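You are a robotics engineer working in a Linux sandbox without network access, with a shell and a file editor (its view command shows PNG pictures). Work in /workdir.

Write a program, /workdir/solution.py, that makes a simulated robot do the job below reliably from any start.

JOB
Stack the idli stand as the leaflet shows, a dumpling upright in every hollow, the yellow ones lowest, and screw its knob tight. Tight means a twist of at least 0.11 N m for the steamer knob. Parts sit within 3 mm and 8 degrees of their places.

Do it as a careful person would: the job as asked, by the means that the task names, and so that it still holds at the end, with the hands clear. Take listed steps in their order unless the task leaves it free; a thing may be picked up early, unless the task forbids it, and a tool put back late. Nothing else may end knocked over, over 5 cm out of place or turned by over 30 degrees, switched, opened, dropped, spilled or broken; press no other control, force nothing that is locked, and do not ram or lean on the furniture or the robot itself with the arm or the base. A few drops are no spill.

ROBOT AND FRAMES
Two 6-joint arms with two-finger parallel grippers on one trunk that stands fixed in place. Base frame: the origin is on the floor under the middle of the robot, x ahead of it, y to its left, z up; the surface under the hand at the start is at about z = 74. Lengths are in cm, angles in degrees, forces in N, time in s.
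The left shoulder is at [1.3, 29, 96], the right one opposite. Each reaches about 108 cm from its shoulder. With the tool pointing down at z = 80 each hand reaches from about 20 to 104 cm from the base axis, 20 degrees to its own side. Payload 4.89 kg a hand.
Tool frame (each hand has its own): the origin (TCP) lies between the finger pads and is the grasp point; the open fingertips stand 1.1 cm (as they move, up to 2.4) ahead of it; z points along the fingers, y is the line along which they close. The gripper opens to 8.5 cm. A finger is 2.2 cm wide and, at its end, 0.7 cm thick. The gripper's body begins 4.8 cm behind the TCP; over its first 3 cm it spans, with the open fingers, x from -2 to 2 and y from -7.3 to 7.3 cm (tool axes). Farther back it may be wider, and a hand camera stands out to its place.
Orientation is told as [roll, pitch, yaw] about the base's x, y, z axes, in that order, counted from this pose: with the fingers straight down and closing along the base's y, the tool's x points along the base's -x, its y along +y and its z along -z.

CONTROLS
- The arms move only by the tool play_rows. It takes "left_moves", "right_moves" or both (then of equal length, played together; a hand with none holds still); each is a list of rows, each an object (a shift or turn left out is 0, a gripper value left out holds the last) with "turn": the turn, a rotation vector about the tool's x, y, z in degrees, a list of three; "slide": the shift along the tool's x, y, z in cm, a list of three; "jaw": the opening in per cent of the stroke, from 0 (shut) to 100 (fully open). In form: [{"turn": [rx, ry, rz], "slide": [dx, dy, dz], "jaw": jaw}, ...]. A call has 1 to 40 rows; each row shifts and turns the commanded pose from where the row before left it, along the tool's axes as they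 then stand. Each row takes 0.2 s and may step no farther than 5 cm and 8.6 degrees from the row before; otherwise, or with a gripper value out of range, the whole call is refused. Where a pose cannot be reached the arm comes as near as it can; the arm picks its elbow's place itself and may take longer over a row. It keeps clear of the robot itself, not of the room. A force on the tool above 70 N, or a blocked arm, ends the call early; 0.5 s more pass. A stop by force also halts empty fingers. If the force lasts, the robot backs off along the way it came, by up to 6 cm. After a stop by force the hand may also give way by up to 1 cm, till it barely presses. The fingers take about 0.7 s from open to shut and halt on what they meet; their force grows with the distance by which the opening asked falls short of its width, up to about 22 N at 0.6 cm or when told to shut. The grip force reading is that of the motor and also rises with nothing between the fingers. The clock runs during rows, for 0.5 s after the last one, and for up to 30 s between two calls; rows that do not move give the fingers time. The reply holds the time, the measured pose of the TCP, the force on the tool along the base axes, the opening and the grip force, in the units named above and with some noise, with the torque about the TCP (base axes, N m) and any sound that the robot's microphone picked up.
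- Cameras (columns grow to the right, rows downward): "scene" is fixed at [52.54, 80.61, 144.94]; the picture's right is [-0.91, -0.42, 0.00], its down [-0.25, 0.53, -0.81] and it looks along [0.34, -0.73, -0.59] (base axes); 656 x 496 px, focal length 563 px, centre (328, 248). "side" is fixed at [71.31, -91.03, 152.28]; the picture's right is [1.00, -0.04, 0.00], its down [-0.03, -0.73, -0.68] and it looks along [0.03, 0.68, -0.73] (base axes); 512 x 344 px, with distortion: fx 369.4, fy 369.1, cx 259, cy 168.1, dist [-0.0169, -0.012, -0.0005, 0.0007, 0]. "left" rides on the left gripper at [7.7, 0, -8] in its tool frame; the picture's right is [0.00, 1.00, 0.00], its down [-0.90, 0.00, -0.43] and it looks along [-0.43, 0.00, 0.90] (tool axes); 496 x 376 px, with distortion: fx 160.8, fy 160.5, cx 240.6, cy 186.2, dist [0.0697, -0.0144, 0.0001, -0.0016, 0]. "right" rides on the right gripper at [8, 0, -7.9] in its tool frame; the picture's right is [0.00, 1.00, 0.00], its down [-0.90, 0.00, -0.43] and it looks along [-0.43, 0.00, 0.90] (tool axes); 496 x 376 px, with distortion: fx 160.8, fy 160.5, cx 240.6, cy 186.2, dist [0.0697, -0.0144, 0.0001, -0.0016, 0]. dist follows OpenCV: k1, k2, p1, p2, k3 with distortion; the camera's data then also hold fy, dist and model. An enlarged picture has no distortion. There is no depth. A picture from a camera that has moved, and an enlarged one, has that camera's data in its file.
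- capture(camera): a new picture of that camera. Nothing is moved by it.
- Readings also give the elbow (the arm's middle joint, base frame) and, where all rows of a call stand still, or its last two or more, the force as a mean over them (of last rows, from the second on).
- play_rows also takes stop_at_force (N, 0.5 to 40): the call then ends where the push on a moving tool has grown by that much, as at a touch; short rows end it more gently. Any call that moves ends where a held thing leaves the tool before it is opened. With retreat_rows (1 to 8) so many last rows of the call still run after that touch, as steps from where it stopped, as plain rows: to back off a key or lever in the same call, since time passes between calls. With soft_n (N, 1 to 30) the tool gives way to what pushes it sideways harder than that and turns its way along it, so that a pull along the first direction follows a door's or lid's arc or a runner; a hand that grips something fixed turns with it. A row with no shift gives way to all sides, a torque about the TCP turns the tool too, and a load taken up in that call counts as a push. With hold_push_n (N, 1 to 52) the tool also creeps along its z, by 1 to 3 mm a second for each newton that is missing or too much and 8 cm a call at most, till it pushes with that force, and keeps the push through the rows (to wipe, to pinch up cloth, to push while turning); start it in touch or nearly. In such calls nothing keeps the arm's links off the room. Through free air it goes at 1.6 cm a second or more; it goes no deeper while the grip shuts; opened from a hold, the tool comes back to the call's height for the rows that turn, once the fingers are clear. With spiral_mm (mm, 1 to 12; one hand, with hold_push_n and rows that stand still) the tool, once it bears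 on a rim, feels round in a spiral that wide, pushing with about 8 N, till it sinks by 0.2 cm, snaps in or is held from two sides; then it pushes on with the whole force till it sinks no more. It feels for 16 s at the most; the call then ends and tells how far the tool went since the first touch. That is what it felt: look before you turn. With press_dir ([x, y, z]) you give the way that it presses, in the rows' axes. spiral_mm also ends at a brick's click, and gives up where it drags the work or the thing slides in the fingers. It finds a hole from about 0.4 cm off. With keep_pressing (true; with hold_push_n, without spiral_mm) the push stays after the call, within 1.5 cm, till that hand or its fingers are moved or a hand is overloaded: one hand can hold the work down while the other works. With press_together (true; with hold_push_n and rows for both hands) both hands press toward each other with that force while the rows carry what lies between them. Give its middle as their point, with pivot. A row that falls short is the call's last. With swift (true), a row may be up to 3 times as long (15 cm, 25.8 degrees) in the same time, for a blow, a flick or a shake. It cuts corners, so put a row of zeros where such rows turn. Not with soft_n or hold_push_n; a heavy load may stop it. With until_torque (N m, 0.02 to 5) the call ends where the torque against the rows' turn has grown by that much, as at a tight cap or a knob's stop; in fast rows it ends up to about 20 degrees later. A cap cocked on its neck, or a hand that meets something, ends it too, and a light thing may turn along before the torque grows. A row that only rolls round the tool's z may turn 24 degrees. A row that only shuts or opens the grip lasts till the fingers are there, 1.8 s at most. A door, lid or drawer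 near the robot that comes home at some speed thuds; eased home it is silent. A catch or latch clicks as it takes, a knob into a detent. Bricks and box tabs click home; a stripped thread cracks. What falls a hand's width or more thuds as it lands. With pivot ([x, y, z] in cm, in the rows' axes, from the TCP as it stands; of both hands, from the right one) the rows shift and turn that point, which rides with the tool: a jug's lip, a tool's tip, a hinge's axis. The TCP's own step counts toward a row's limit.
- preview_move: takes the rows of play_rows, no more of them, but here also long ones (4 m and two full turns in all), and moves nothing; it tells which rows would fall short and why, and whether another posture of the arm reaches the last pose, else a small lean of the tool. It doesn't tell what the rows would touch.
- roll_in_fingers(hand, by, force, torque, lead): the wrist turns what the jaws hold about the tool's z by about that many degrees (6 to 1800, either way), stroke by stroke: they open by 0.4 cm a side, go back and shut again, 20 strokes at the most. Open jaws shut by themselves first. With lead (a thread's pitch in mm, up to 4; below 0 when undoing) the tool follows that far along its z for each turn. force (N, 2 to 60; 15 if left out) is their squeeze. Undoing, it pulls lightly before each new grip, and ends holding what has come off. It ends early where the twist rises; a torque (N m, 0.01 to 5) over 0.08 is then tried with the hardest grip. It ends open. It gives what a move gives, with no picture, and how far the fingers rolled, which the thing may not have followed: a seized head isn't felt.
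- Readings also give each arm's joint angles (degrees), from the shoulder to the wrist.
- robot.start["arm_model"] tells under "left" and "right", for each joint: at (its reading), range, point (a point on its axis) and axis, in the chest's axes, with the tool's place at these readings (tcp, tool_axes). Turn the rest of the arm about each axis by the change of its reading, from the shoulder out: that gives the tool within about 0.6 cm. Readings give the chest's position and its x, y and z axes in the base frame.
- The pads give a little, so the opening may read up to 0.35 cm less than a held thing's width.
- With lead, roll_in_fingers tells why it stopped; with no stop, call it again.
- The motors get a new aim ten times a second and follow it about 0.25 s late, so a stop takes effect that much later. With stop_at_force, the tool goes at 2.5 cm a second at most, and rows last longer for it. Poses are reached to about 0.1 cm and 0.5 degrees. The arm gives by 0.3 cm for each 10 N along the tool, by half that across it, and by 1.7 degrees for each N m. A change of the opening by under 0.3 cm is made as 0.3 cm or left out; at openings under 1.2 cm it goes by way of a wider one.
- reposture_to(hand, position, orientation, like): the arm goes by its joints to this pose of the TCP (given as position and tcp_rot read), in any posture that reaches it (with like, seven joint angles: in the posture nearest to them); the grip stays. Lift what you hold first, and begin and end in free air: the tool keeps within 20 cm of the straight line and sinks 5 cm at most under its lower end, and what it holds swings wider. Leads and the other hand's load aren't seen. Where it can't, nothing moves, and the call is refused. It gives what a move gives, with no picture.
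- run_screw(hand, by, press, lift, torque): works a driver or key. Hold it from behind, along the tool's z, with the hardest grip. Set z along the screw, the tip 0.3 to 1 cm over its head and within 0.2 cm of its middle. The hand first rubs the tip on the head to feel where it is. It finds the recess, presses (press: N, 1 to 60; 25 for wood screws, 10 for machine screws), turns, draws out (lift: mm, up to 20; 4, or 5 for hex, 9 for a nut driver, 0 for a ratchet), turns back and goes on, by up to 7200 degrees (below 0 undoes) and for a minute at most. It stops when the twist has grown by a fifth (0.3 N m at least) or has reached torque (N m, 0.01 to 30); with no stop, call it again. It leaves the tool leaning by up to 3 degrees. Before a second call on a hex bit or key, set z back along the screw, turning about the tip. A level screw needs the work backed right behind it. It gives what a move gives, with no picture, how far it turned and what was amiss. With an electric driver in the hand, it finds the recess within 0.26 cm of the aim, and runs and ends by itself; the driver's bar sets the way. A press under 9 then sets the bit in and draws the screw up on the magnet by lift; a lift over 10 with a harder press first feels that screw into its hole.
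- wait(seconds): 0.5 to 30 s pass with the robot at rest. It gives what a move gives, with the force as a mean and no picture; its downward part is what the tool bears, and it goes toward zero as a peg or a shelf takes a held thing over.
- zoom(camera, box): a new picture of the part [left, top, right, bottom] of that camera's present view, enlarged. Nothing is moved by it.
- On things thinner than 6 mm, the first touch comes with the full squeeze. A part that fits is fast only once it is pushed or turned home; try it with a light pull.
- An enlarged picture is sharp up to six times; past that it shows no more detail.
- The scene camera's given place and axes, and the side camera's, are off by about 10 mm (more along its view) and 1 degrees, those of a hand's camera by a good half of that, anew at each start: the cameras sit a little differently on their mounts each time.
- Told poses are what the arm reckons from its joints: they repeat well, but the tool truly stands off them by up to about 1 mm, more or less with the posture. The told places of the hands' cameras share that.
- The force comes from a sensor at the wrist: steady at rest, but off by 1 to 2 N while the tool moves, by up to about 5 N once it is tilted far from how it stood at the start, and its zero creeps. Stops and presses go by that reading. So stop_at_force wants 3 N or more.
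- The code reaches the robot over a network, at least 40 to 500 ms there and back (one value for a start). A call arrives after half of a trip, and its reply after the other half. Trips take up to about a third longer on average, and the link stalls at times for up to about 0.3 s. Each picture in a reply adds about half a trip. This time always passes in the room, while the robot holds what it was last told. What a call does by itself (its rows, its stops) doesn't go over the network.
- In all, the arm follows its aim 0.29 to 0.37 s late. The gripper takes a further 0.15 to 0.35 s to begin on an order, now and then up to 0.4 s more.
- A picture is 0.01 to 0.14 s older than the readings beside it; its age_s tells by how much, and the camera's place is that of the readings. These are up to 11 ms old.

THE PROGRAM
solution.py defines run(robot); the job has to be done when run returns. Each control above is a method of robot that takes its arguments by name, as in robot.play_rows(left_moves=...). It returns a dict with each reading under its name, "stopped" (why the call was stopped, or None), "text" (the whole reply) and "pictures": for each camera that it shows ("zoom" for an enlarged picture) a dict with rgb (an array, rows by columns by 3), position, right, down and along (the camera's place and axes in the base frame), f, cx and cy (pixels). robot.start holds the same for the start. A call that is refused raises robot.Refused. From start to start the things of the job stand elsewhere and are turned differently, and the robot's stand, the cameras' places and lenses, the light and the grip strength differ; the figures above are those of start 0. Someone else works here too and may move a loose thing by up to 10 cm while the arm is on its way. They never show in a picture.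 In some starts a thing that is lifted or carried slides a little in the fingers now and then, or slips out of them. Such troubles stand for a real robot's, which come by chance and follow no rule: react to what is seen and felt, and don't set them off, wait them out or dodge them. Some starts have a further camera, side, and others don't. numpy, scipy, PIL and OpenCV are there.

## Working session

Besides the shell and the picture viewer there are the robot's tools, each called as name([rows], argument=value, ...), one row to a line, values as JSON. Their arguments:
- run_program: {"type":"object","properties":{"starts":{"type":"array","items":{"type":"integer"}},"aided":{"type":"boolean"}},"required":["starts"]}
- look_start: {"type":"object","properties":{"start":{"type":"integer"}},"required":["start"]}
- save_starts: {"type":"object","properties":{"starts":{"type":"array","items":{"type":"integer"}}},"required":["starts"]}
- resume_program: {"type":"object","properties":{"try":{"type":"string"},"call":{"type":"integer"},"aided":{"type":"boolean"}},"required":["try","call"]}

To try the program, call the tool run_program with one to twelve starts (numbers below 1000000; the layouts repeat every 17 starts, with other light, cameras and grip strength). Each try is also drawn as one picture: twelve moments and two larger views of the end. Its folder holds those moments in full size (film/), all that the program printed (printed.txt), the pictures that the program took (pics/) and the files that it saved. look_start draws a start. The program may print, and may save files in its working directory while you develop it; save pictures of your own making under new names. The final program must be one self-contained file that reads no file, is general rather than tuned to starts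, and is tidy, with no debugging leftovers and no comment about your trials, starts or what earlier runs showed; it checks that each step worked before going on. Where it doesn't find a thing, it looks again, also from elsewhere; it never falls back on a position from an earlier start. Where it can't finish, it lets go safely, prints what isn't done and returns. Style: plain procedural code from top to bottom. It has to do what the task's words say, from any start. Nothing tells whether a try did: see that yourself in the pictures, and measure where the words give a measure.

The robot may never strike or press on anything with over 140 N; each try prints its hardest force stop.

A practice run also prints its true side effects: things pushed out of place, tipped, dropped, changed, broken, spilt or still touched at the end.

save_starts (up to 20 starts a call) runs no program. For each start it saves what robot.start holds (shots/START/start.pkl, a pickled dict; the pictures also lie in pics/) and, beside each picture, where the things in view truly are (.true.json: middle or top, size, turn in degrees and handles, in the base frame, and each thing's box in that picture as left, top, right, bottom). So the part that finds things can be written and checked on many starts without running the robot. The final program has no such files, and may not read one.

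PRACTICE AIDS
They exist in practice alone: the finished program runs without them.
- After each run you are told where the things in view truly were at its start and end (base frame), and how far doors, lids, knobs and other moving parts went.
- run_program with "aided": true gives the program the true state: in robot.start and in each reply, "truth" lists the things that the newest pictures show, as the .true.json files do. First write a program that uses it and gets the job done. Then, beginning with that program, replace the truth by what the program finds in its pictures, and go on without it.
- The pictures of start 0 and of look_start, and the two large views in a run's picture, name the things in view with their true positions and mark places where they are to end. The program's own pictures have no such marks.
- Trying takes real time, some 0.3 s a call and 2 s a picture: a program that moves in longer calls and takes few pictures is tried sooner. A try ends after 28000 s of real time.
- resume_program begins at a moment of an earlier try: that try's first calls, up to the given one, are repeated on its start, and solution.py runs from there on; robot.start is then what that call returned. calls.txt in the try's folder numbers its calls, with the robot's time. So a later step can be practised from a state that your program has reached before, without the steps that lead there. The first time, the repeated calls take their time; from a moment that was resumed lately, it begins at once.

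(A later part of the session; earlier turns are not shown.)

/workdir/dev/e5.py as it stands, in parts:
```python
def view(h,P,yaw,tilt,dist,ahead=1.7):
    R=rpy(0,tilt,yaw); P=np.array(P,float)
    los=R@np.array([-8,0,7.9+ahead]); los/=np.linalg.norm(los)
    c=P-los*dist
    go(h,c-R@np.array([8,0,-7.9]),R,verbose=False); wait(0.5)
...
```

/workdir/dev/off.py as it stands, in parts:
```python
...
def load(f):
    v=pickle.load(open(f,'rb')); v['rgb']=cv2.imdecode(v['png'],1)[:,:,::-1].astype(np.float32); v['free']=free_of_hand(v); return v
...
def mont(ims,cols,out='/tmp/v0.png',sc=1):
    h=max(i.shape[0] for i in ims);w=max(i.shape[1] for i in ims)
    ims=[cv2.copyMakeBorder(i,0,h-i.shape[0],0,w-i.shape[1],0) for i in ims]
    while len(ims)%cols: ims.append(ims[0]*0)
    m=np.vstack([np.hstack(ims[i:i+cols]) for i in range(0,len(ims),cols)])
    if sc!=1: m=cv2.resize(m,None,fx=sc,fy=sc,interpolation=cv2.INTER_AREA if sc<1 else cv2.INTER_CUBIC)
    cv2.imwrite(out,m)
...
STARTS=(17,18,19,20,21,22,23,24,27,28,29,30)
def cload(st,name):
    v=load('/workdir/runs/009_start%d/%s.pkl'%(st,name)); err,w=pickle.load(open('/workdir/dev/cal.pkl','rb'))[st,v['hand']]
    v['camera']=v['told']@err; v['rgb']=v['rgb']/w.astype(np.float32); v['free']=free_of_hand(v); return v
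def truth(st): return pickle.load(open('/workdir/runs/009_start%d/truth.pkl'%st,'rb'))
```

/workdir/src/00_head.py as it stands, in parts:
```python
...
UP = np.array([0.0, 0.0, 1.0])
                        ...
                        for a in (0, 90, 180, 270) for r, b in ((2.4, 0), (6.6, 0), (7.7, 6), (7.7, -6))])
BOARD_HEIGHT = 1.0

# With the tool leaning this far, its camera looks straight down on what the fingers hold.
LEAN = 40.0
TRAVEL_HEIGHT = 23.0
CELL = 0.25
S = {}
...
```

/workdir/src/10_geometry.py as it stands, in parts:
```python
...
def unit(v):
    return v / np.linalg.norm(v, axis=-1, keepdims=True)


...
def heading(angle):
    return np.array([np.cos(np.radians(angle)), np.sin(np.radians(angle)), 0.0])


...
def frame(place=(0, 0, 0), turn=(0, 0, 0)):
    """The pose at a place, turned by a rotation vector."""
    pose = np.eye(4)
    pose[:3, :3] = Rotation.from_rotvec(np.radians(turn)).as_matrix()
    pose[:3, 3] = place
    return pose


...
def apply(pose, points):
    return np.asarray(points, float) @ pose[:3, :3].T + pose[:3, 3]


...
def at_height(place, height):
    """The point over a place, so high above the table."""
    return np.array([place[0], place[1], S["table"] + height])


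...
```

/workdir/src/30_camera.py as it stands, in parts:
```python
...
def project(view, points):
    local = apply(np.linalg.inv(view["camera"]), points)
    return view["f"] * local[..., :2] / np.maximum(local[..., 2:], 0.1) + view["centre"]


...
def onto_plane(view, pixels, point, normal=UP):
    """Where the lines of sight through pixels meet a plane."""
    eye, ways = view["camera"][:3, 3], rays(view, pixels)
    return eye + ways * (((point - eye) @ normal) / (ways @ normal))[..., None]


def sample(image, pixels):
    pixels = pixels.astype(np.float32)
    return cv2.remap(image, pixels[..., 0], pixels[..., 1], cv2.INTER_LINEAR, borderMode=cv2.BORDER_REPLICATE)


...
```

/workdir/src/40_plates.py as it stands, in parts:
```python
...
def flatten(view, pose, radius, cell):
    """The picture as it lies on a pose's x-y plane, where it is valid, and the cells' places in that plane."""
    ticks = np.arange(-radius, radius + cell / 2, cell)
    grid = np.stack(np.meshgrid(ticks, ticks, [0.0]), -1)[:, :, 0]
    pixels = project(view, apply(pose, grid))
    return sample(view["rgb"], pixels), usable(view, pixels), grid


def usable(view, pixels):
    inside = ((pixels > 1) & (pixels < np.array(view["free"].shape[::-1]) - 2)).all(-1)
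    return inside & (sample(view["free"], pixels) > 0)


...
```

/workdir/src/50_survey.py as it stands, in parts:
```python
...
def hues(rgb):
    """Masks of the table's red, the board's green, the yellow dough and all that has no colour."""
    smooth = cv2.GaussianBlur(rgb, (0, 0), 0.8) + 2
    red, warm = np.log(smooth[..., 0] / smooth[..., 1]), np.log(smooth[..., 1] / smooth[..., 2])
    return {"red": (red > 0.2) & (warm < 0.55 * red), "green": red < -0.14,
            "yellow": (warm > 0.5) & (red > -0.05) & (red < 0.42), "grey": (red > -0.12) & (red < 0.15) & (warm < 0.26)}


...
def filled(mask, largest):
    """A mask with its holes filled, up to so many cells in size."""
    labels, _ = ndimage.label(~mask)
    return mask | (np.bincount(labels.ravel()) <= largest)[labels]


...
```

View /tmp/v0.png

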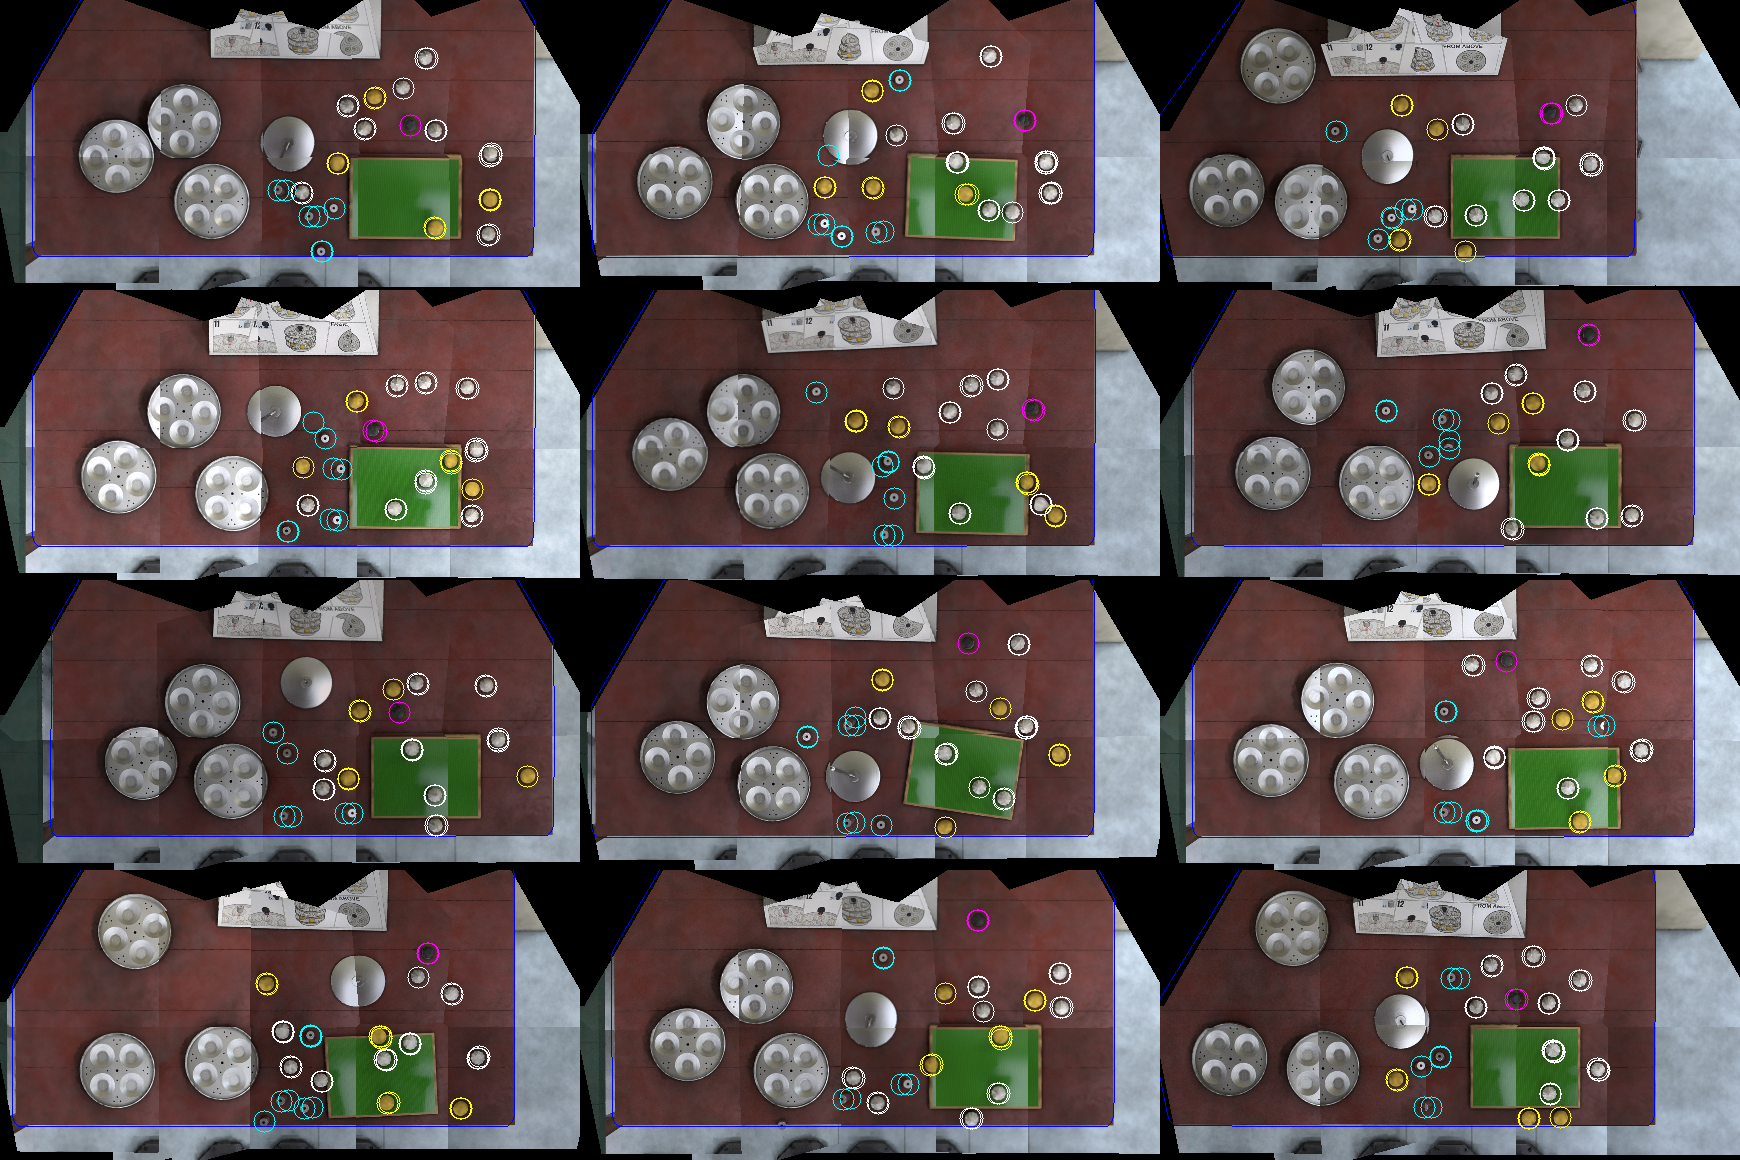

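```bash
cd /workdir; cat > src/60_shapes.py <<'E'


# ---------------------------------------------------------------- measuring the small things

def facing(view, point):
    """A pose at a point whose x-y plane faces the camera."""
    along = unit(point - view["camera"][:3, 3])
    right = unit(np.cross(view["camera"][:3, 1], along))
    pose = frame(point)
    pose[:3, :3] = np.column_stack([right, np.cross(along, right), along])
    return pose


def outline(view, point, kind):
    """Lines of sight that graze a dumpling or the knob near a point."""
    pose = facing(view, point)
    radii = np.arange(0.0, 3.4, 0.02)
    for _ in range(2):
        points = apply(pose, np.array([heading(a) for a in range(0, 360, 5)])[:, None] * radii[:, None])
        pixels = project(view, points)
        hue = hues(view["rgb"])
        own, other = (hue["yellow"], hue["grey"]) if kind == "round" else (hue["grey"], hue["yellow"])
        inside = sample(filled(own, 400).astype(np.float32), pixels) > 0.5
        clear = usable(view, pixels) & ~inside & (sample(other.astype(np.float32), pixels) < 0.5)
        edges = []
        for spoke in range(len(points)):
            end = inside[spoke].argmin()
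            if 0 < end < len(radii) - 15 and clear[spoke, end + 5:end + 15].all() and usable(view, pixels[spoke, None, :end]).all():
                edges.append(points[spoke, end])
        if len(edges) < 12:
            return np.zeros((0, 3))
        pose[:3, 3] = (pose[:3, 3] + np.mean(edges, axis=0)) / 2 if len(edges) > 45 else pose[:3, 3]
    return unit(np.array(edges) - view["camera"][:3, 3])


def depth_in(kind, across, up):
    """How far points lie outside a turned shape; they are given by their distance from its axis and their height."""
    nearest = np.inf
    for profile in PROFILES[kind]:
        corners = np.array(profile)
        normals = unit(np.diff(corners, axis=0)[:, ::-1] * [1, -1])
        beyond = across[..., None] * normals[:, 0] + up[..., None] * normals[:, 1] - (corners[1:] * normals).sum(1)
        nearest = np.minimum(nearest, beyond.max(-1))
    return nearest


def grazing(kind, middle, axis, eyes, ways):
    """By how much lines of sight miss grazing a shape."""
    closest = eyes - middle - ((eyes - middle) * ways).sum(1, keepdims=True) * ways
    points = closest[:, None] + np.linspace(-1.9, 1.9, 20)[:, None] * ways[:, None]
    up = points @ axis
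    return depth_in(kind, np.sqrt(np.maximum((points ** 2).sum(-1) - up ** 2, 0)), up + WAIST[kind]).min(1)


def fit_shape(kind, views, point, axes):
    """The middle and axis of a shape that suit its outlines best, starting from each of some axes, and the misfit."""
    ways = [outline(view, guess, kind) for view, guess in zip(views, point)]
    eyes = np.vstack([np.tile(view["camera"][:3, 3], (len(way), 1)) for view, way in zip(views, ways)])
    ways = np.vstack(ways)
    fits = []
    for axis in axes:
        fit = least_squares(lambda q: np.append(grazing(kind, q[:3], unit(q[3:]), eyes, ways), np.linalg.norm(q[3:]) - 1),
                            np.append(point[0], axis), loss="cauchy", f_scale=0.08, max_nfev=20, xtol=1e-4)
        fits.append((fit.cost / len(ways), fit.x[:3], unit(fit.x[3:])))
    S["dbg"] = (eyes, ways, fits)
    return min(fits, key=lambda fit: fit[0])
E
python3 - <<'E'
s=open('/workdir/src/00_head.py').read()
s=s.replace('BOARD_HEIGHT = 1.0\n','''BOARD_HEIGHT = 1.0
PROFILES = {"round": [[(0, 0), (1.0, 0), (1.55, 0.45), (1.8, 1.2), (1.65, 2.0), (1.2, 2.6), (0.6, 2.92), (0, 3.0)]],
            "pointed": [[(0, 0), (1.05, 0), (1.55, 0.5), (1.75, 1.2), (1.4, 2.1), (0.25, 3.45), (0, 3.6)]]}
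WAIST = {"round": 1.35, "pointed": 1.3}
''')
open('/workdir/src/00_head.py','w').write(s)
E
cat > /tmp/a.py <<'E'
exec(open('/workdir/dev/off.py').read())
import time
AX=[UP]+[unit(heading(a)+UP*z) for z in (0.6,-0.6) for a in range(0,360,90)]+[-UP]
data=[]
for st in STARTS:
    for i in range(7):
        fs=sorted(glob.glob('runs/009_start%d/d%d_?.pkl'%(st,i)))
        if not fs: continue
        vs=[cload(st,os.path.basename(f)[:-4]) for f in fs]; t=vs[0]['truth']; k=t['name'].split()[0]; c=np.array(t['centre'])
        t0=time.time(); cost,m,ax=fit_shape(k,vs,[c]*len(vs),AX); eyes,ways,fits=S['dbg']
        alt=min([f[0] for f in fits if f[2]@ax<0.9]+[9])
        print(st,i,k,t['tilt'],len(ways),'%.5f %.5f'%(cost,alt),m-c,'tilt %.0f'%np.degrees(np.arccos(ax[2])),round(time.time()-t0,1))
        data.append((k,t,eyes,ways,m,ax))
pickle.dump(data,open('/tmp/data.pkl','wb'))
E
python3 /tmp/a.py
```

```text
17 0 round 0 216 0.00247 0.00252 [-0.12 -0.14 -0.3 ] tilt 171 0.4
17 1 round 0 211 0.00261 0.00272 [-0.09 -0.08 -0.29] tilt 172 0.4
17 2 pointed 0 216 0.00290 0.00305 [-0.17 -0.06 -0.56] tilt 9 0.4
17 3 pointed 0 216 0.00326 0.00334 [-0.09 -0.21 -0.68] tilt 121 0.4
18 0 round 0 216 0.00066 0.00072 [ 0.03  0.04 -0.25] tilt 176 0.5
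18 1 round 0 216 0.00052 0.00059 [-0.02  0.01 -0.25] tilt 177 0.5
18 2 pointed 0 214 0.00118 0.00135 [-0.01 -0.05 -0.52] tilt 2 0.4
18 3 pointed 0 216 0.00135 0.00147 [-0.09  0.05 -0.5 ] tilt 2 0.4
19 0 round 106 188 0.00139 0.00160 [ 0.09  0.07 -0.05] tilt 107 0.4
19 1 round 0 216 0.00043 0.00046 [-0.06  0.03 -0.26] tilt 7 0.5
19 2 round 0 216 0.00046 0.00050 [-0.07  0.01 -0.26] tilt 175 0.5
19 3 pointed 0 216 0.00094 0.00108 [-0.09  0.06 -0.58] tilt 1 0.5
19 4 pointed 0 216 0.00091 0.00113 [-0.08  0.06 -0.59] tilt 1 0.4
20 0 round 0 215 0.00152 0.00160 [-0.05 -0.12 -0.16] tilt 11 0.4
20 1 round 0 216 0.00171 0.00178 [ 0.02 -0.04 -0.22] tilt 173 0.4
20 2 pointed 0 216 0.00217 0.00219 [-0.08 -0.05 -0.57] tilt 4 0.4
20 3 pointed 0 216 0.00199 0.00200 [-0.06 -0.05 -0.61] tilt 8 0.4
21 0 pointed 101 208 0.00243 0.00245 [0.07 0.32 0.07] tilt 43 0.3
21 1 round 0 214 0.00085 0.00086 [ 0.04 -0.12 -0.16] tilt 4 0.5
21 2 round 0 216 0.00067 0.00069 [ 0.03 -0.17 -0.13] tilt 6 0.5
21 3 pointed 0 216 0.00111 0.00111 [ 0.   -0.09 -0.51] tilt 6 0.4
21 4 pointed 0 216 0.00127 0.00135 [-0.04 -0.06 -0.49] tilt 11 0.4
22 0 pointed 13 216 0.00180 0.00210 [-0.06 -0.05 -0.5 ] tilt 12 0.4
22 1 round 0 215 0.00139 0.00153 [ 0.13 -0.04 -0.14] tilt 6 0.4
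22 2 round 0 216 0.00097 0.00098 [ 0.07 -0.03 -0.16] tilt 17 0.5
22 3 pointed 0 216 0.00157 0.00169 [ 0.08 -0.02 -0.48] tilt 13 0.4
22 4 pointed 0 216 0.00136 0.00157 [ 0.11 -0.06 -0.52] tilt 1 0.4
23 0 round 157 215 0.00133 0.00149 [0.06 0.12 0.06] tilt 176 0.5
23 1 round 0 214 0.00106 0.00111 [ 0.16  0.05 -0.2 ] tilt 173 0.4
23 2 round 0 211 0.00099 0.00105 [ 0.07  0.1  -0.19] tilt 177 0.4
23 3 pointed 0 216 0.00129 0.00150 [ 0.04  0.06 -0.52] tilt 2 0.4
23 4 pointed 0 216 0.00176 0.00194 [-0.02  0.04 -0.5 ] tilt 1 0.3
24 0 round 106 216 0.00134 0.00163 [ 0.06  0.11 -0.02] tilt 108 0.3
24 1 round 0 215 0.00099 0.00099 [-0.01  0.08 -0.2 ] tilt 2 0.4
24 2 round 0 215 0.00080 0.00085 [-0.02  0.1  -0.22] tilt 173 0.4
24 3 pointed 0 216 0.00164 0.00185 [-0.1   0.02 -0.47] tilt 2 0.4
24 4 pointed 0 216 0.00123 0.00139 [-0.01  0.04 -0.53] tilt 5 0.4
27 0 pointed 130 216 0.00222 0.00288 [ 0.   -0.21  0.31] tilt 130 0.4
27 1 round 0 213 0.00190 0.00196 [-0.03  0.07 -0.13] tilt 174 0.3
27 2 round 0 216 0.00200 0.00200 [-0.08  0.1  -0.16] tilt 32 0.4
27 3 pointed 0 216 0.00259 0.00271 [-0.06  0.13 -0.61] tilt 146 0.3
27 4 pointed 0 216 0.00232 0.00240 [-0.01  0.03 -0.49] tilt 3 0.4
28 0 pointed 9 215 0.00194 0.00202 [-0.04 -0.1  -0.5 ] tilt 10 0.3
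28 1 round 0 212 0.00111 0.00115 [ 0.   -0.04 -0.16] tilt 177 0.4
28 2 round 0 216 0.00149 0.00150 [-0.03 -0.03 -0.25] tilt 144 0.4
28 3 pointed 0 216 0.00157 0.00159 [ 0.03  0.02 -0.49] tilt 5 0.4
28 4 pointed 0 216 0.00145 0.00162 [ 0.01 -0.01 -0.46] tilt 10 0.4
29 0 round 0 213 0.00076 0.00078 [-0.01  0.   -0.11] tilt 173 0.4
29 1 round 0 214 0.00124 0.00131 [-0.04 -0.01 -0.14] tilt 174 0.5
29 2 pointed 0 208 0.00144 0.00167 [-0.02 -0.03 -0.42] tilt 4 0.4
29 3 pointed 0 216 0.00141 0.00149 [-0.05 -0.06 -0.43] tilt 5 0.4
30 0 round 0 208 0.00103 0.00114 [ 0.09 -0.02 -0.22] tilt 172 0.4
30 1 round 0 210 0.00101 0.00102 [ 0.05  0.02 -0.16] tilt 15 0.4
30 2 pointed 0 216 0.00128 0.00129 [-0.01 -0.07 -0.51] tilt 1 0.4
30 3 pointed 0 216 0.00107 0.00123 [-0.03  0.03 -0.47] tilt 1 0.4
```

```bash
cd /workdir; python3 - <<'E'
s=open('/workdir/src/60_shapes.py').read()
i=s.index('def outline'); j=s.index('def depth_in')
s=s[:i]+'''def spokes(view, pose, length):
    """Points on spokes round a pose's middle, their pixels, and how sharply the colour changes along them."""
    points = apply(pose, np.array([heading(a) for a in range(0, 360, 5)])[:, None] * np.arange(0, length, 0.01)[:, None])
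    pixels = project(view, points)
    change = ndimage.gaussian_filter1d(sample(view["rgb"], pixels), 3.5, axis=1, order=1)
    return points, pixels, change


def outline(view, point, kind):
    """Lines of sight that graze a dumpling or the knob near a point."""
    pose, hue = facing(view, point), hues(view["rgb"])
    own, other = (hue["yellow"], hue["grey"]) if kind == "round" else (hue["grey"], hue["yellow"])
    own = filled(own, 400).astype(np.float32)
    for _ in range(2):
        points, pixels, change = spokes(view, pose, 3.4)
        inside, valid = sample(own, pixels) > 0.5, usable(view, pixels)
        clear = valid & ~inside & (sample(other.astype(np.float32), pixels) < 0.5)
        sharp = np.linalg.norm(change, axis=-1)
        edges = [points[i, end - 25 + sharp[i, end - 25:end + 10].argmax()] for i, end in enumerate(inside.argmin(1))
                 if 25 < end < 310 and clear[i, end + 10:end + 30].all() and valid[i, end - 25:end].all()]
        if len(edges) < 12:
            return np.zeros((0, 3))
        if len(edges) > 45:
            pose[:3, 3] = np.mean(edges, axis=0)
    return unit(np.array(edges) - view["camera"][:3, 3])


'''+s[j:]
open('/workdir/src/60_shapes.py','w').write(s)
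E
python3 /tmp/a.py >/tmp/o.txt; cat > /tmp/b.py <<'E'
exec(open('/workdir/dev/off.py').read())
data=pickle.load(open('/tmp/data.pkl','rb'))
np.set_printoptions(precision=3)
for k in ('round','pointed'):
    D=[d for d in data if d[0]==k]
    P0=np.array(PROFILES[k][0],float)
    st=[]
    for _,t,eyes,ways,m,ax in D:
        best=None; tl=np.radians(t['tilt'])
        for az in (range(0,360,45) if t['tilt'] else [0]):
            f=least_squares(lambda q:grazing(k,q[:3],np.array([np.sin(tl)*np.cos(q[3]),np.sin(tl)*np.sin(q[3]),np.cos(tl)]),eyes,ways),np.r_[m,np.radians(az)],loss='cauchy',f_scale=0.08)
            if best is None or f.cost<best.cost: best=f
        st.append(best.x)
    st=np.array(st)
    def axis(t,q): tl=np.radians(t['tilt']); return np.array([np.sin(tl)*np.cos(q[3]),np.sin(tl)*np.sin(q[3]),np.cos(tl)])
    p=P0[1:].ravel().copy()
    def setp(p):
        Q=np.vstack([[0,0],p.reshape(-1,2)]); Q[1,1]=0; Q[-1,0]=0; PROFILES[k]=[Q]; return Q
    for it in range(12):
        def r(p):
            setp(p); return np.concatenate([0.1*(p-P0[1:].ravel())]+[(3 if d[1]['tilt']>50 else 1)*grazing(k,q[:3],axis(d[1],q),d[2],d[3]) for d,q in zip(D,st)])
        f=least_squares(r,p,loss='soft_l1',f_scale=0.1,max_nfev=6); p=f.x; Q=setp(p)
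        for i,d in enumerate(D):
            z0=d[1]['foot_top_z'][0]+WAIST[k]-0.08
            st[i]=least_squares(lambda q:np.append(grazing(k,q[:3],axis(d[1],q),d[2],d[3]),(q[2]-z0)*(5 if d[1]['tilt']==0 else 0)),st[i],loss='soft_l1',f_scale=0.08).x
    print(k,Q.round(2).tolist())
    for d,q in zip(D,st):
        e=grazing(k,q[:3],axis(d[1],q),d[2],d[3]); print(d[1]['tilt'],'%.3f %.3f %.2f'%(e.mean(),e.std(),q[2]-d[1]['foot_top_z'][0]),end=' | ')
    print()
E
python3 /tmp/b.py
```

```text
round [[0.0, 0.0], [1.01, 0.0], [1.53, 0.37], [1.8, 1.11], [1.75, 1.82], [1.22, 2.84], [0.72, 2.96], [0.0, 3.43]]
0 -0.008 0.120 1.20 | 0 0.002 0.119 1.18 | 0 -0.014 0.051 1.26 | 0 -0.005 0.038 1.26 | 106 0.002 0.020 2.62 | 0 -0.017 0.051 1.24 | 0 -0.012 0.043 1.26 | 0 -0.012 0.082 1.29 | 0 0.000 0.078 1.27 | 0 0.001 0.044 1.27 | 0 -0.004 0.048 1.28 | 0 -0.004 0.065 1.29 | 0 -0.004 0.054 1.27 | 157 0.002 0.057 2.49 | 0 0.001 0.058 1.28 | 0 -0.007 0.071 1.27 | 106 -0.003 0.042 2.37 | 0 -0.013 0.070 1.27 | 0 -0.007 0.059 1.28 | 0 -0.004 0.078 1.35 | 0 0.001 0.094 1.28 | 0 -0.004 0.054 1.32 | 0 -0.002 0.067 1.26 | 0 0.001 0.039 1.35 | 0 0.001 0.043 1.31 | 0 0.002 0.028 1.27 | 0 0.002 0.031 1.26 | 
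pointed [[0.0, 0.0], [1.14, 0.0], [1.54, 0.4], [1.74, 1.12], [1.62, 1.96], [1.33, 2.29], [0.0, 4.44]]
0 -0.001 0.124 1.22 | 0 -0.001 0.133 1.19 | 0 -0.003 0.051 1.21 | 0 -0.003 0.043 1.20 | 0 -0.003 0.040 1.19 | 0 -0.006 0.043 1.18 | 0 -0.008 0.094 1.22 | 0 -0.005 0.091 1.20 | 101 0.011 0.030 2.76 | 0 0.001 0.041 1.22 | 0 -0.009 0.054 1.23 | 13 -0.003 0.069 1.72 | 0 -0.001 0.054 1.23 | 0 -0.002 0.064 1.22 | 0 -0.003 0.055 1.22 | 0 -0.001 0.068 1.23 | 0 -0.002 0.057 1.24 | 0 -0.005 0.052 1.24 | 130 -0.003 0.087 3.03 | 0 -0.006 0.108 1.25 | 0 -0.001 0.090 1.24 | 9 -0.017 0.082 1.65 | 0 -0.007 0.069 1.23 | 0 -0.003 0.058 1.24 | 0 0.018 0.108 1.26 | 0 -0.000 0.052 1.25 | 0 -0.004 0.044 1.22 | 0 -0.014 0.056 1.25 | 
```

```bash
cd /workdir; cat > /tmp/b.py <<'E'
exec(open('/workdir/dev/off.py').read())
data=pickle.load(open('/tmp/data.pkl','rb'))
np.set_printoptions(precision=3)
PROFILES['round']=[[(0, 0), (1.0, 0), (1.55, 0.4), (1.8, 1.15), (1.7, 1.9), (1.25, 2.55), (0.6, 2.92), (0, 3.0)]]
PROFILES['pointed']=[[(0, 0), (1.05, 0), (1.5, 0.45), (1.75, 1.2), (1.5, 2.0), (0.25, 3.5), (0, 3.6)]]
for k in ('round','pointed'):
    D=[d for d in data if d[0]==k]
    P0=np.array(PROFILES[k][0],float)
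    def axis(t,q): tl=np.radians(t['tilt']); return np.array([np.sin(tl)*np.cos(q[3]),np.sin(tl)*np.sin(q[3]),np.cos(tl)])
    IDX=[np.unique(d[2],axis=0,return_inverse=True)[1].ravel() for d in D]
    def E(i,q):
        d=D[i]; return grazing(k,q[:3],axis(d[1],q),d[2]+q[4:].reshape(3,3)[IDX[i]],d[3])
    st=[]
    for i,(_,t,eyes,ways,m,ax) in enumerate(D):
        st.append(min((least_squares(lambda q:np.append(E(i,q),0.5*q[4:]),np.r_[m,np.radians(az),np.zeros(9)],loss='soft_l1',f_scale=0.05,max_nfev=15) for az in (range(0,360,45) if t['tilt'] else [0])),key=lambda f:f.cost).x)
    st=np.array(st)
    p=P0[1:].ravel().copy()
    def setp(p):
        Q=np.vstack([[0,0],p.reshape(-1,2)]); Q[1,1]=0; Q[-1,0]=0; PROFILES[k]=[Q]; return Q
    for it in range(14):
        def r(p):
            setp(p); return np.concatenate([0.5*(p-P0[1:].ravel())]+[(3 if D[i][1]['tilt']>50 else 1)*E(i,q) for i,q in enumerate(st)])
        f=least_squares(r,p,loss='soft_l1',f_scale=0.05,max_nfev=6); p=f.x; Q=setp(p)
        for i,d in enumerate(D):
            st[i]=least_squares(lambda q:np.append(E(i,q),0.5*q[4:]),st[i],loss='soft_l1',f_scale=0.05,max_nfev=8).x
    print(k,Q.round(2).tolist())
    for i,(d,q) in enumerate(zip(D,st)):
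        e=E(i,q); print(d[1]['tilt'],'%.3f %.3f %.2f'%(e.mean(),e.std(),q[2]-74),end=' | ')
    print()
E
time python3 /tmp/b.py
```

```text
round [[0.0, 0.0], [1.04, 0.0], [1.55, 0.39], [1.8, 1.09], [1.75, 1.79], [1.4, 2.5], [0.79, 2.91], [0.0, 3.03]]
0 -0.008 0.049 1.21 | 0 -0.000 0.027 1.28 | 0 -0.012 0.053 1.24 | 0 -0.005 0.037 1.28 | 106 0.001 0.008 1.53 | 0 -0.012 0.051 1.16 | 0 -0.008 0.041 1.21 | 0 -0.009 0.045 1.25 | 0 -0.001 0.016 1.29 | 0 -0.002 0.043 2.32 | 0 -0.007 0.045 1.35 | 0 -0.004 0.030 1.31 | 0 -0.005 0.036 1.29 | 157 -0.002 0.034 1.66 | 0 -0.003 0.034 1.36 | 0 -0.007 0.046 1.31 | 106 0.000 0.013 1.59 | 0 -0.011 0.051 1.25 | 0 -0.007 0.043 1.29 | 0 -0.004 0.036 2.36 | 0 -0.001 0.025 1.35 | 0 -0.003 0.024 2.33 | 0 -0.002 0.028 2.28 | 0 -0.003 0.033 1.42 | 0 -0.004 0.039 2.41 | 0 -0.000 0.019 1.31 | 0 0.001 0.008 1.30 | 
pointed [[0.0, 0.0], [1.1, 0.0], [1.54, 0.42], [1.74, 1.14], [1.59, 1.95], [0.27, 3.52], [0.0, 3.69]]
0 -0.003 0.045 1.20 | 0 -0.002 0.040 1.16 | 0 -0.004 0.050 2.20 | 0 -0.003 0.043 1.17 | 0 -0.001 0.034 2.12 | 0 -0.004 0.042 2.11 | 0 -0.005 0.046 1.10 | 0 -0.003 0.039 2.10 | 101 0.003 0.030 1.88 | 0 -0.001 0.040 2.22 | 0 -0.008 0.053 1.19 | 13 -0.001 0.053 1.44 | 0 -0.002 0.038 1.20 | 0 -0.003 0.045 2.21 | 0 -0.004 0.043 2.19 | 0 -0.002 0.039 1.20 | 0 -0.003 0.042 1.21 | 0 -0.003 0.040 2.18 | 130 -0.003 0.039 1.70 | 0 -0.004 0.041 1.17 | 0 -0.002 0.039 1.23 | 9 -0.009 0.062 1.32 | 0 -0.005 0.043 2.16 | 0 -0.002 0.036 2.20 | 0 0.013 0.110 1.29 | 0 -0.004 0.050 1.27 | 0 -0.003 0.042 1.18 | 0 -0.010 0.055 1.15 | 
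real	0m54.289s
user	1m6.455s
sys	0m0.676s
```

```bash
cd /workdir; cat > /tmp/c.py <<'E'
exec(open('/workdir/dev/off.py').read())
ims=[]
for st,i in ((17,0),(18,0),(24,1),(29,2)):
    for j in range(3):
        v=cload(st,'d%d_%d'%(i,j)); t=v['truth']; c=np.array(t['centre']); k=t['name'].split()[0]
        pose=facing(v,c); rgb,_,_=flatten(v,pose,2.6,0.0125); im=np.ascontiguousarray((np.clip(rgb/255,0,1)**0.7*255).astype(np.uint8)[:,:,::-1])
        w=outline(v,c,k); p=apply(np.linalg.inv(pose),onto_plane(v,project(v,v['camera'][:3,3]+w),c,pose[:3,2]))
        for q in p: cv2.circle(im,(int((q[0]+2.6)/0.0125),int((q[1]+2.6)/0.0125)),1,(255,0,0),-1)
        ims.append(im)
mont(ims,4)
E
python3 /tmp/c.py
```

```text
(no output)
```

View /tmp/v0.png

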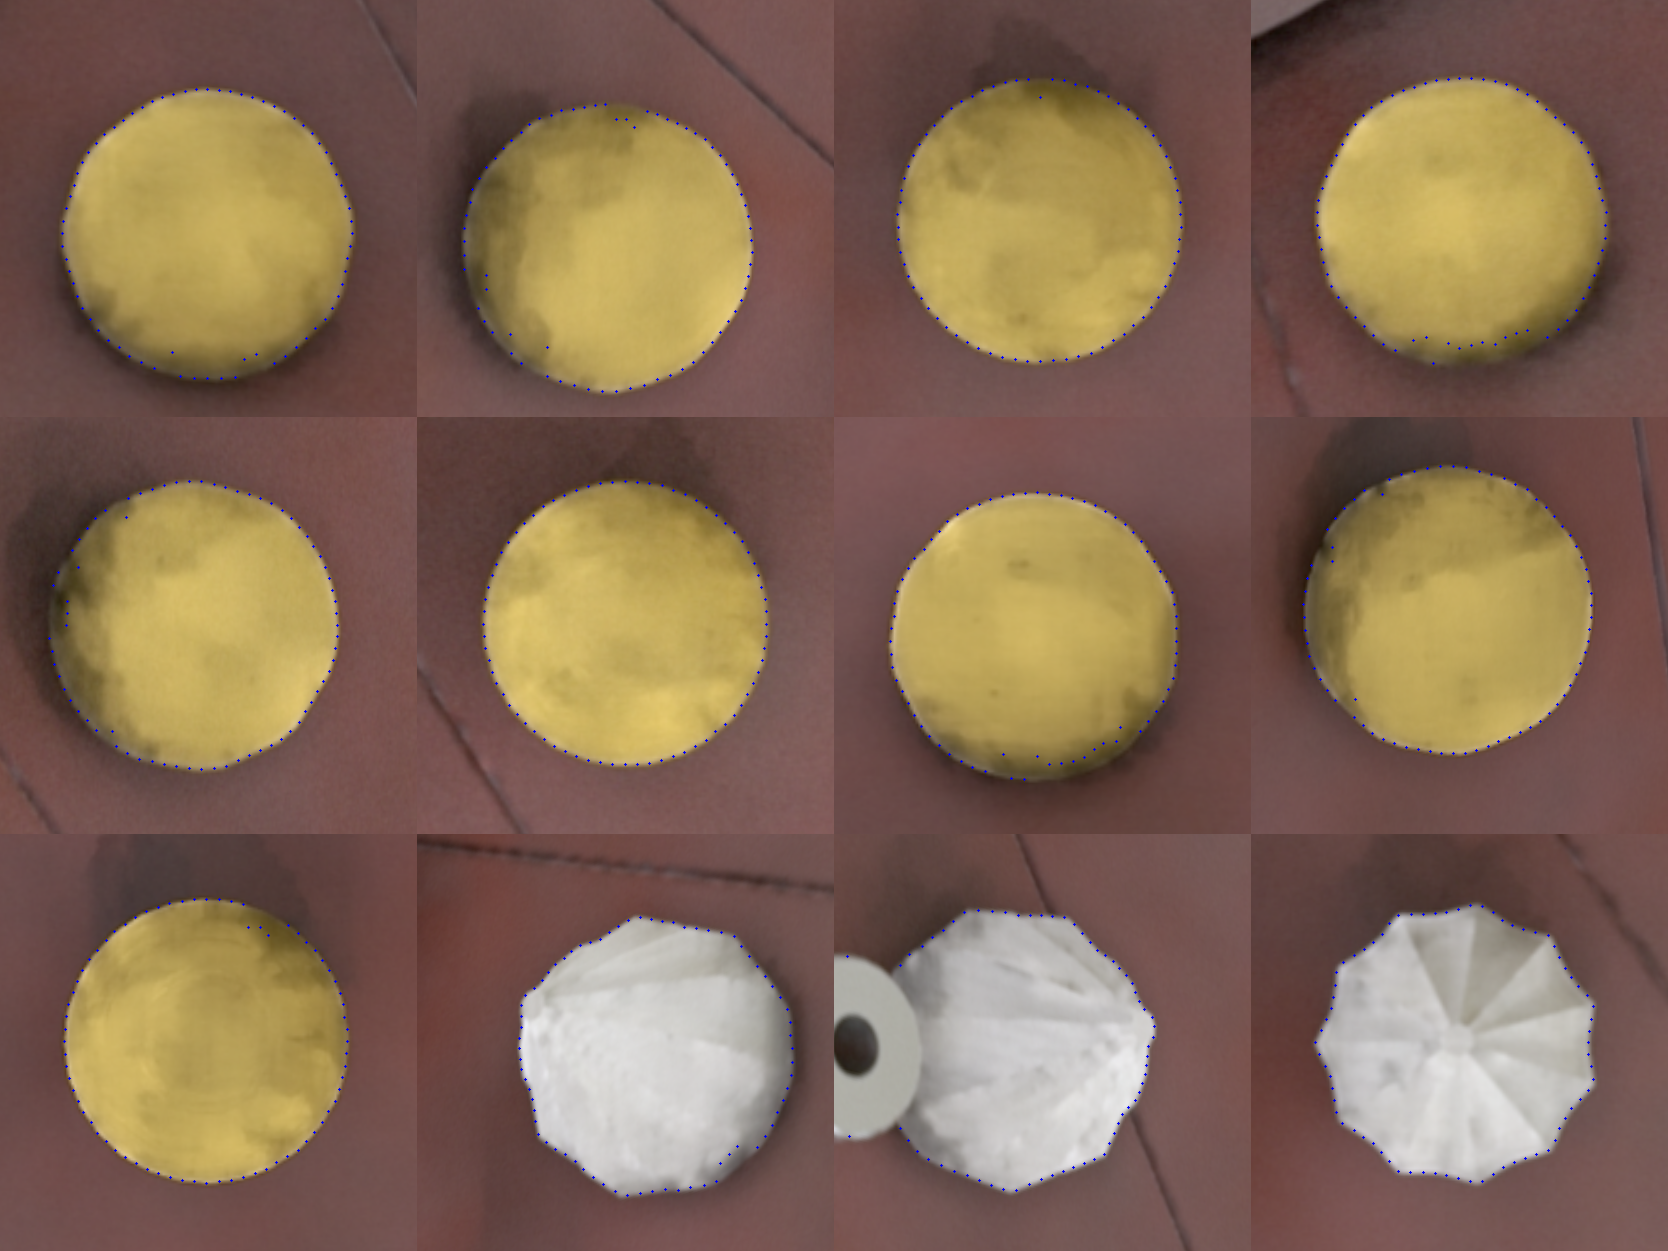

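```bash
cd /workdir; python3 - <<'E'
s=open('/workdir/src/60_shapes.py').read()
s=s.replace('''    change = ndimage.gaussian_filter1d(sample(view["rgb"], pixels), 3.5, axis=1, order=1)
    return points, pixels, change''','''    colour = ndimage.gaussian_filter1d(sample(view["rgb"], pixels), 3.0, axis=1)
    return points, pixels, np.gradient(colour, axis=1) / np.sqrt(colour + 10)''')
s=s.replace('''        sharp = np.linalg.norm(change, axis=-1)
        edges = [points[i, end - 25 + sharp[i, end - 25:end + 10].argmax()]''','''        sharp = np.linalg.norm(change - 0.75 * change.mean(-1, keepdims=True), axis=-1)
        edges = [points[i, end - 18 + sharp[i, end - 18:end + 8].argmax()]''')
i=s.index('def fit_shape')
s=s[:i]+'''def fit_shape(kind, views, point, axes):
    """The middle and axis of a shape that suit its outlines best, starting from each of some axes, and the misfit.

    Each view may shift a little, as the arm's pose is not told exactly.
    """
    ways = [outline(view, guess, kind) for view, guess in zip(views, point)]
    owner = np.concatenate([np.full(len(way), i) for i, way in enumerate(ways)])
    eyes, ways = np.array([view["camera"][:3, 3] for view in views]), np.vstack(ways)

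    def errors(q):
        missed = grazing(kind, q[:3], unit(q[3:6]), (eyes + q[6:].reshape(-1, 3))[owner], ways)
        return np.concatenate([missed, 0.2 * q[6:], [np.linalg.norm(q[3:6]) - 1]])

    fits = []
    for axis in axes:
        q = np.concatenate([point[0], axis, 0 * eyes.ravel()])
        for loss, scale in (("soft_l1", 0.1), ("cauchy", 0.03)):
            fit = least_squares(errors, q, loss=loss, f_scale=scale, max_nfev=8, xtol=1e-4)
            q = fit.x
        fits.append((np.sqrt(2 * fit.cost / len(ways)), q[:3], unit(q[3:6])))
    S["dbg"] = (eyes[owner], ways, fits)
    return min(fits, key=lambda fit: fit[0])
'''
open('/workdir/src/60_shapes.py','w').write(s)
s=open('/workdir/src/00_head.py').read()
i=s.index('PROFILES'); j=s.index('WAIST')
s=s[:i]+'''PROFILES = {"round": [[(0, 0), (1.04, 0), (1.55, 0.39), (1.8, 1.09), (1.75, 1.79), (1.4, 2.5), (0.79, 2.91), (0, 3.03)]],
            "pointed": [[(0, 0), (1.1, 0), (1.54, 0.42), (1.74, 1.14), (1.59, 1.95), (0.27, 3.52), (0, 3.69)]]}
'''+s[j:]
open('/workdir/src/00_head.py','w').write(s)
E
sed -i "s/'%.5f %.5f'/'%.3f %.3f'/; s/f\[2\]@ax<0.9/f[2]@ax<0.8/" /tmp/a.py; python3 /tmp/a.py
```

```text
17 0 round 0 216 0.013 0.017 [-0.18 -0.14 -0.09] tilt 1 0.9
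17 1 round 0 214 0.010 0.014 [-0.24 -0.02 -0.01] tilt 1 0.9
17 2 pointed 0 216 0.026 0.026 [-0.29  0.04 -0.26] tilt 1 0.9
17 3 pointed 0 216 0.025 0.027 [-0.08 -0.19 -0.39] tilt 0 0.9
18 0 round 0 216 0.014 0.018 [-0.03  0.01 -0.08] tilt 2 1.1
18 1 round 0 216 0.012 0.016 [-0.1   0.01 -0.02] tilt 1 1.0
18 2 pointed 0 214 0.025 0.027 [-0.25 -0.05 -0.2 ] tilt 0 0.9
18 3 pointed 0 216 0.025 0.026 [-0.22  0.08 -0.33] tilt 0 0.9
19 0 round 106 186 0.007 0.028 [0.04 0.08 0.1 ] tilt 107 0.9
19 1 round 0 216 0.013 0.016 [-0.12  0.03 -0.17] tilt 1 1.0
19 2 round 0 214 0.011 0.015 [-0.11  0.   -0.15] tilt 1 0.9
19 3 pointed 0 216 0.024 0.026 [-0.15  0.07 -0.33] tilt 0 0.9
19 4 pointed 0 216 0.024 0.026 [-0.17  0.07 -0.42] tilt 1 0.9
20 0 round 0 216 0.013 0.017 [-0.08 -0.14 -0.09] tilt 1 1.0
20 1 round 0 215 0.008 0.014 [-0.04 -0.08 -0.07] tilt 0 0.9
20 2 pointed 0 216 0.025 0.026 [-0.1  -0.03 -0.46] tilt 1 0.9
20 3 pointed 0 216 0.024 0.026 [-0.16 -0.   -0.46] tilt 1 0.9
21 0 pointed 101 209 0.021 0.034 [-0.21  0.35  0.63] tilt 102 0.9
21 1 round 0 213 0.015 0.019 [-0.08 -0.12  0.04] tilt 1 1.0
21 2 round 0 216 0.014 0.017 [-0.05 -0.15  0.08] tilt 0 1.0
21 3 pointed 0 216 0.023 0.026 [-0.18 -0.06 -0.21] tilt 1 1.0
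21 4 pointed 0 216 0.025 0.026 [-0.18 -0.04 -0.22] tilt 0 1.0
22 0 pointed 13 216 0.024 0.029 [-0.25  0.01 -0.17] tilt 13 1.0
22 1 round 0 216 0.011 0.016 [ 0.08 -0.07 -0.04] tilt 1 1.0
22 2 round 0 216 0.012 0.016 [ 0.02 -0.01 -0.04] tilt 1 1.1
22 3 pointed 0 216 0.024 0.026 [ 0.08  0.02 -0.34] tilt 1 1.0
22 4 pointed 0 216 0.025 0.026 [-0.05 -0.   -0.27] tilt 0 0.9
23 0 round 157 216 0.019 0.019 [-0.01  0.16  0.34] tilt 11 1.0
23 1 round 0 215 0.011 0.016 [0.09 0.01 0.05] tilt 1 1.0
23 2 round 0 213 0.014 0.017 [-0.01  0.05  0.  ] tilt 0 1.0
23 3 pointed 0 216 0.023 0.027 [-0.09  0.03 -0.24] tilt 0 1.0
23 4 pointed 0 216 0.025 0.027 [-0.17 -0.04 -0.3 ] tilt 0 1.0
24 0 round 106 215 0.008 0.029 [0.   0.06 0.15] tilt 107 1.0
24 1 round 0 216 0.011 0.015 [-0.07  0.03 -0.08] tilt 1 0.9
24 2 round 0 215 0.012 0.016 [-0.1   0.07 -0.06] tilt 1 0.9
24 3 pointed 0 215 0.025 0.027 [-0.18  0.   -0.33] tilt 1 1.0
24 4 pointed 0 216 0.022 0.027 [-0.11  0.02 -0.38] tilt 0 1.0
27 0 pointed 130 216 0.022 0.032 [-0.06 -0.19  0.72] tilt 131 1.0
27 1 round 0 212 0.014 0.018 [-0.06  0.06  0.05] tilt 1 0.9
27 2 round 0 216 0.012 0.017 [-0.08  0.07  0.02] tilt 1 0.9
27 3 pointed 0 216 0.023 0.026 [-0.09  0.03 -0.42] tilt 1 1.0
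27 4 pointed 0 215 0.026 0.027 [-0.01  0.   -0.3 ] tilt 0 0.8
28 0 pointed 9 216 0.027 0.028 [-0.1  -0.11 -0.35] tilt 8 1.0
28 1 round 0 211 0.010 0.014 [-0.07 -0.07  0.  ] tilt 0 1.0
28 2 round 0 216 0.008 0.014 [-0.12 -0.07  0.01] tilt 1 1.0
28 3 pointed 0 216 0.024 0.027 [-0.06 -0.03 -0.32] tilt 0 1.0
28 4 pointed 0 213 0.023 0.027 [-0.07 -0.03 -0.31] tilt 0 0.9
29 0 round 0 212 0.014 0.017 [-0.1  -0.01  0.13] tilt 1 1.0
29 1 round 0 212 0.013 0.017 [-0.26  0.02  0.26] tilt 1 1.0
29 2 pointed 0 209 0.026 0.029 [-0.09  0.01 -0.23] tilt 1 0.9
29 3 pointed 0 216 0.025 0.027 [-0.1  -0.02 -0.1 ] tilt 1 1.0
30 0 round 0 208 0.008 0.013 [-0.02 -0.02 -0.01] tilt 0 1.0
30 1 round 0 211 0.007 0.013 [-0.02  0.03 -0.02] tilt 0 1.0
30 2 pointed 0 216 0.025 0.026 [-0.16 -0.04 -0.26] tilt 0 0.9
30 3 pointed 0 216 0.025 0.026 [-0.12  0.02 -0.33] tilt 1 1.0
```

```bash
cd /workdir; cat > /tmp/c.py <<'E'
exec(open('/workdir/dev/off.py').read())
ims=[]
for st in (17,18,19,20,21,22,23,24,27,28,30):
    F=[t for t in truth(st) if 'foot' in t['name']][0]['centre']; c=at_height(F,15.9)
    for n in ('f1','f2','f3'):
        if not os.path.exists('runs/009_start%d/%s.pkl'%(st,n)): continue
        v=cload(st,n)
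        pose=facing(v,c); rgb,_,_=flatten(v,pose,1.0,0.0125); im=np.ascontiguousarray(np.clip(rgb,0,255).astype(np.uint8)[:,:,::-1])
        cv2.drawMarker(im,(80,80),(0,0,255),0,6); cv2.putText(im,'%d %.0f'%(st,np.linalg.norm(c-v['camera'][:3,3])),(2,12),0,0.4,(0,255,0))
        ims.append(im)
mont(ims,9,sc=1.2)
E
python3 /tmp/c.py
```

```text
(no output)
```

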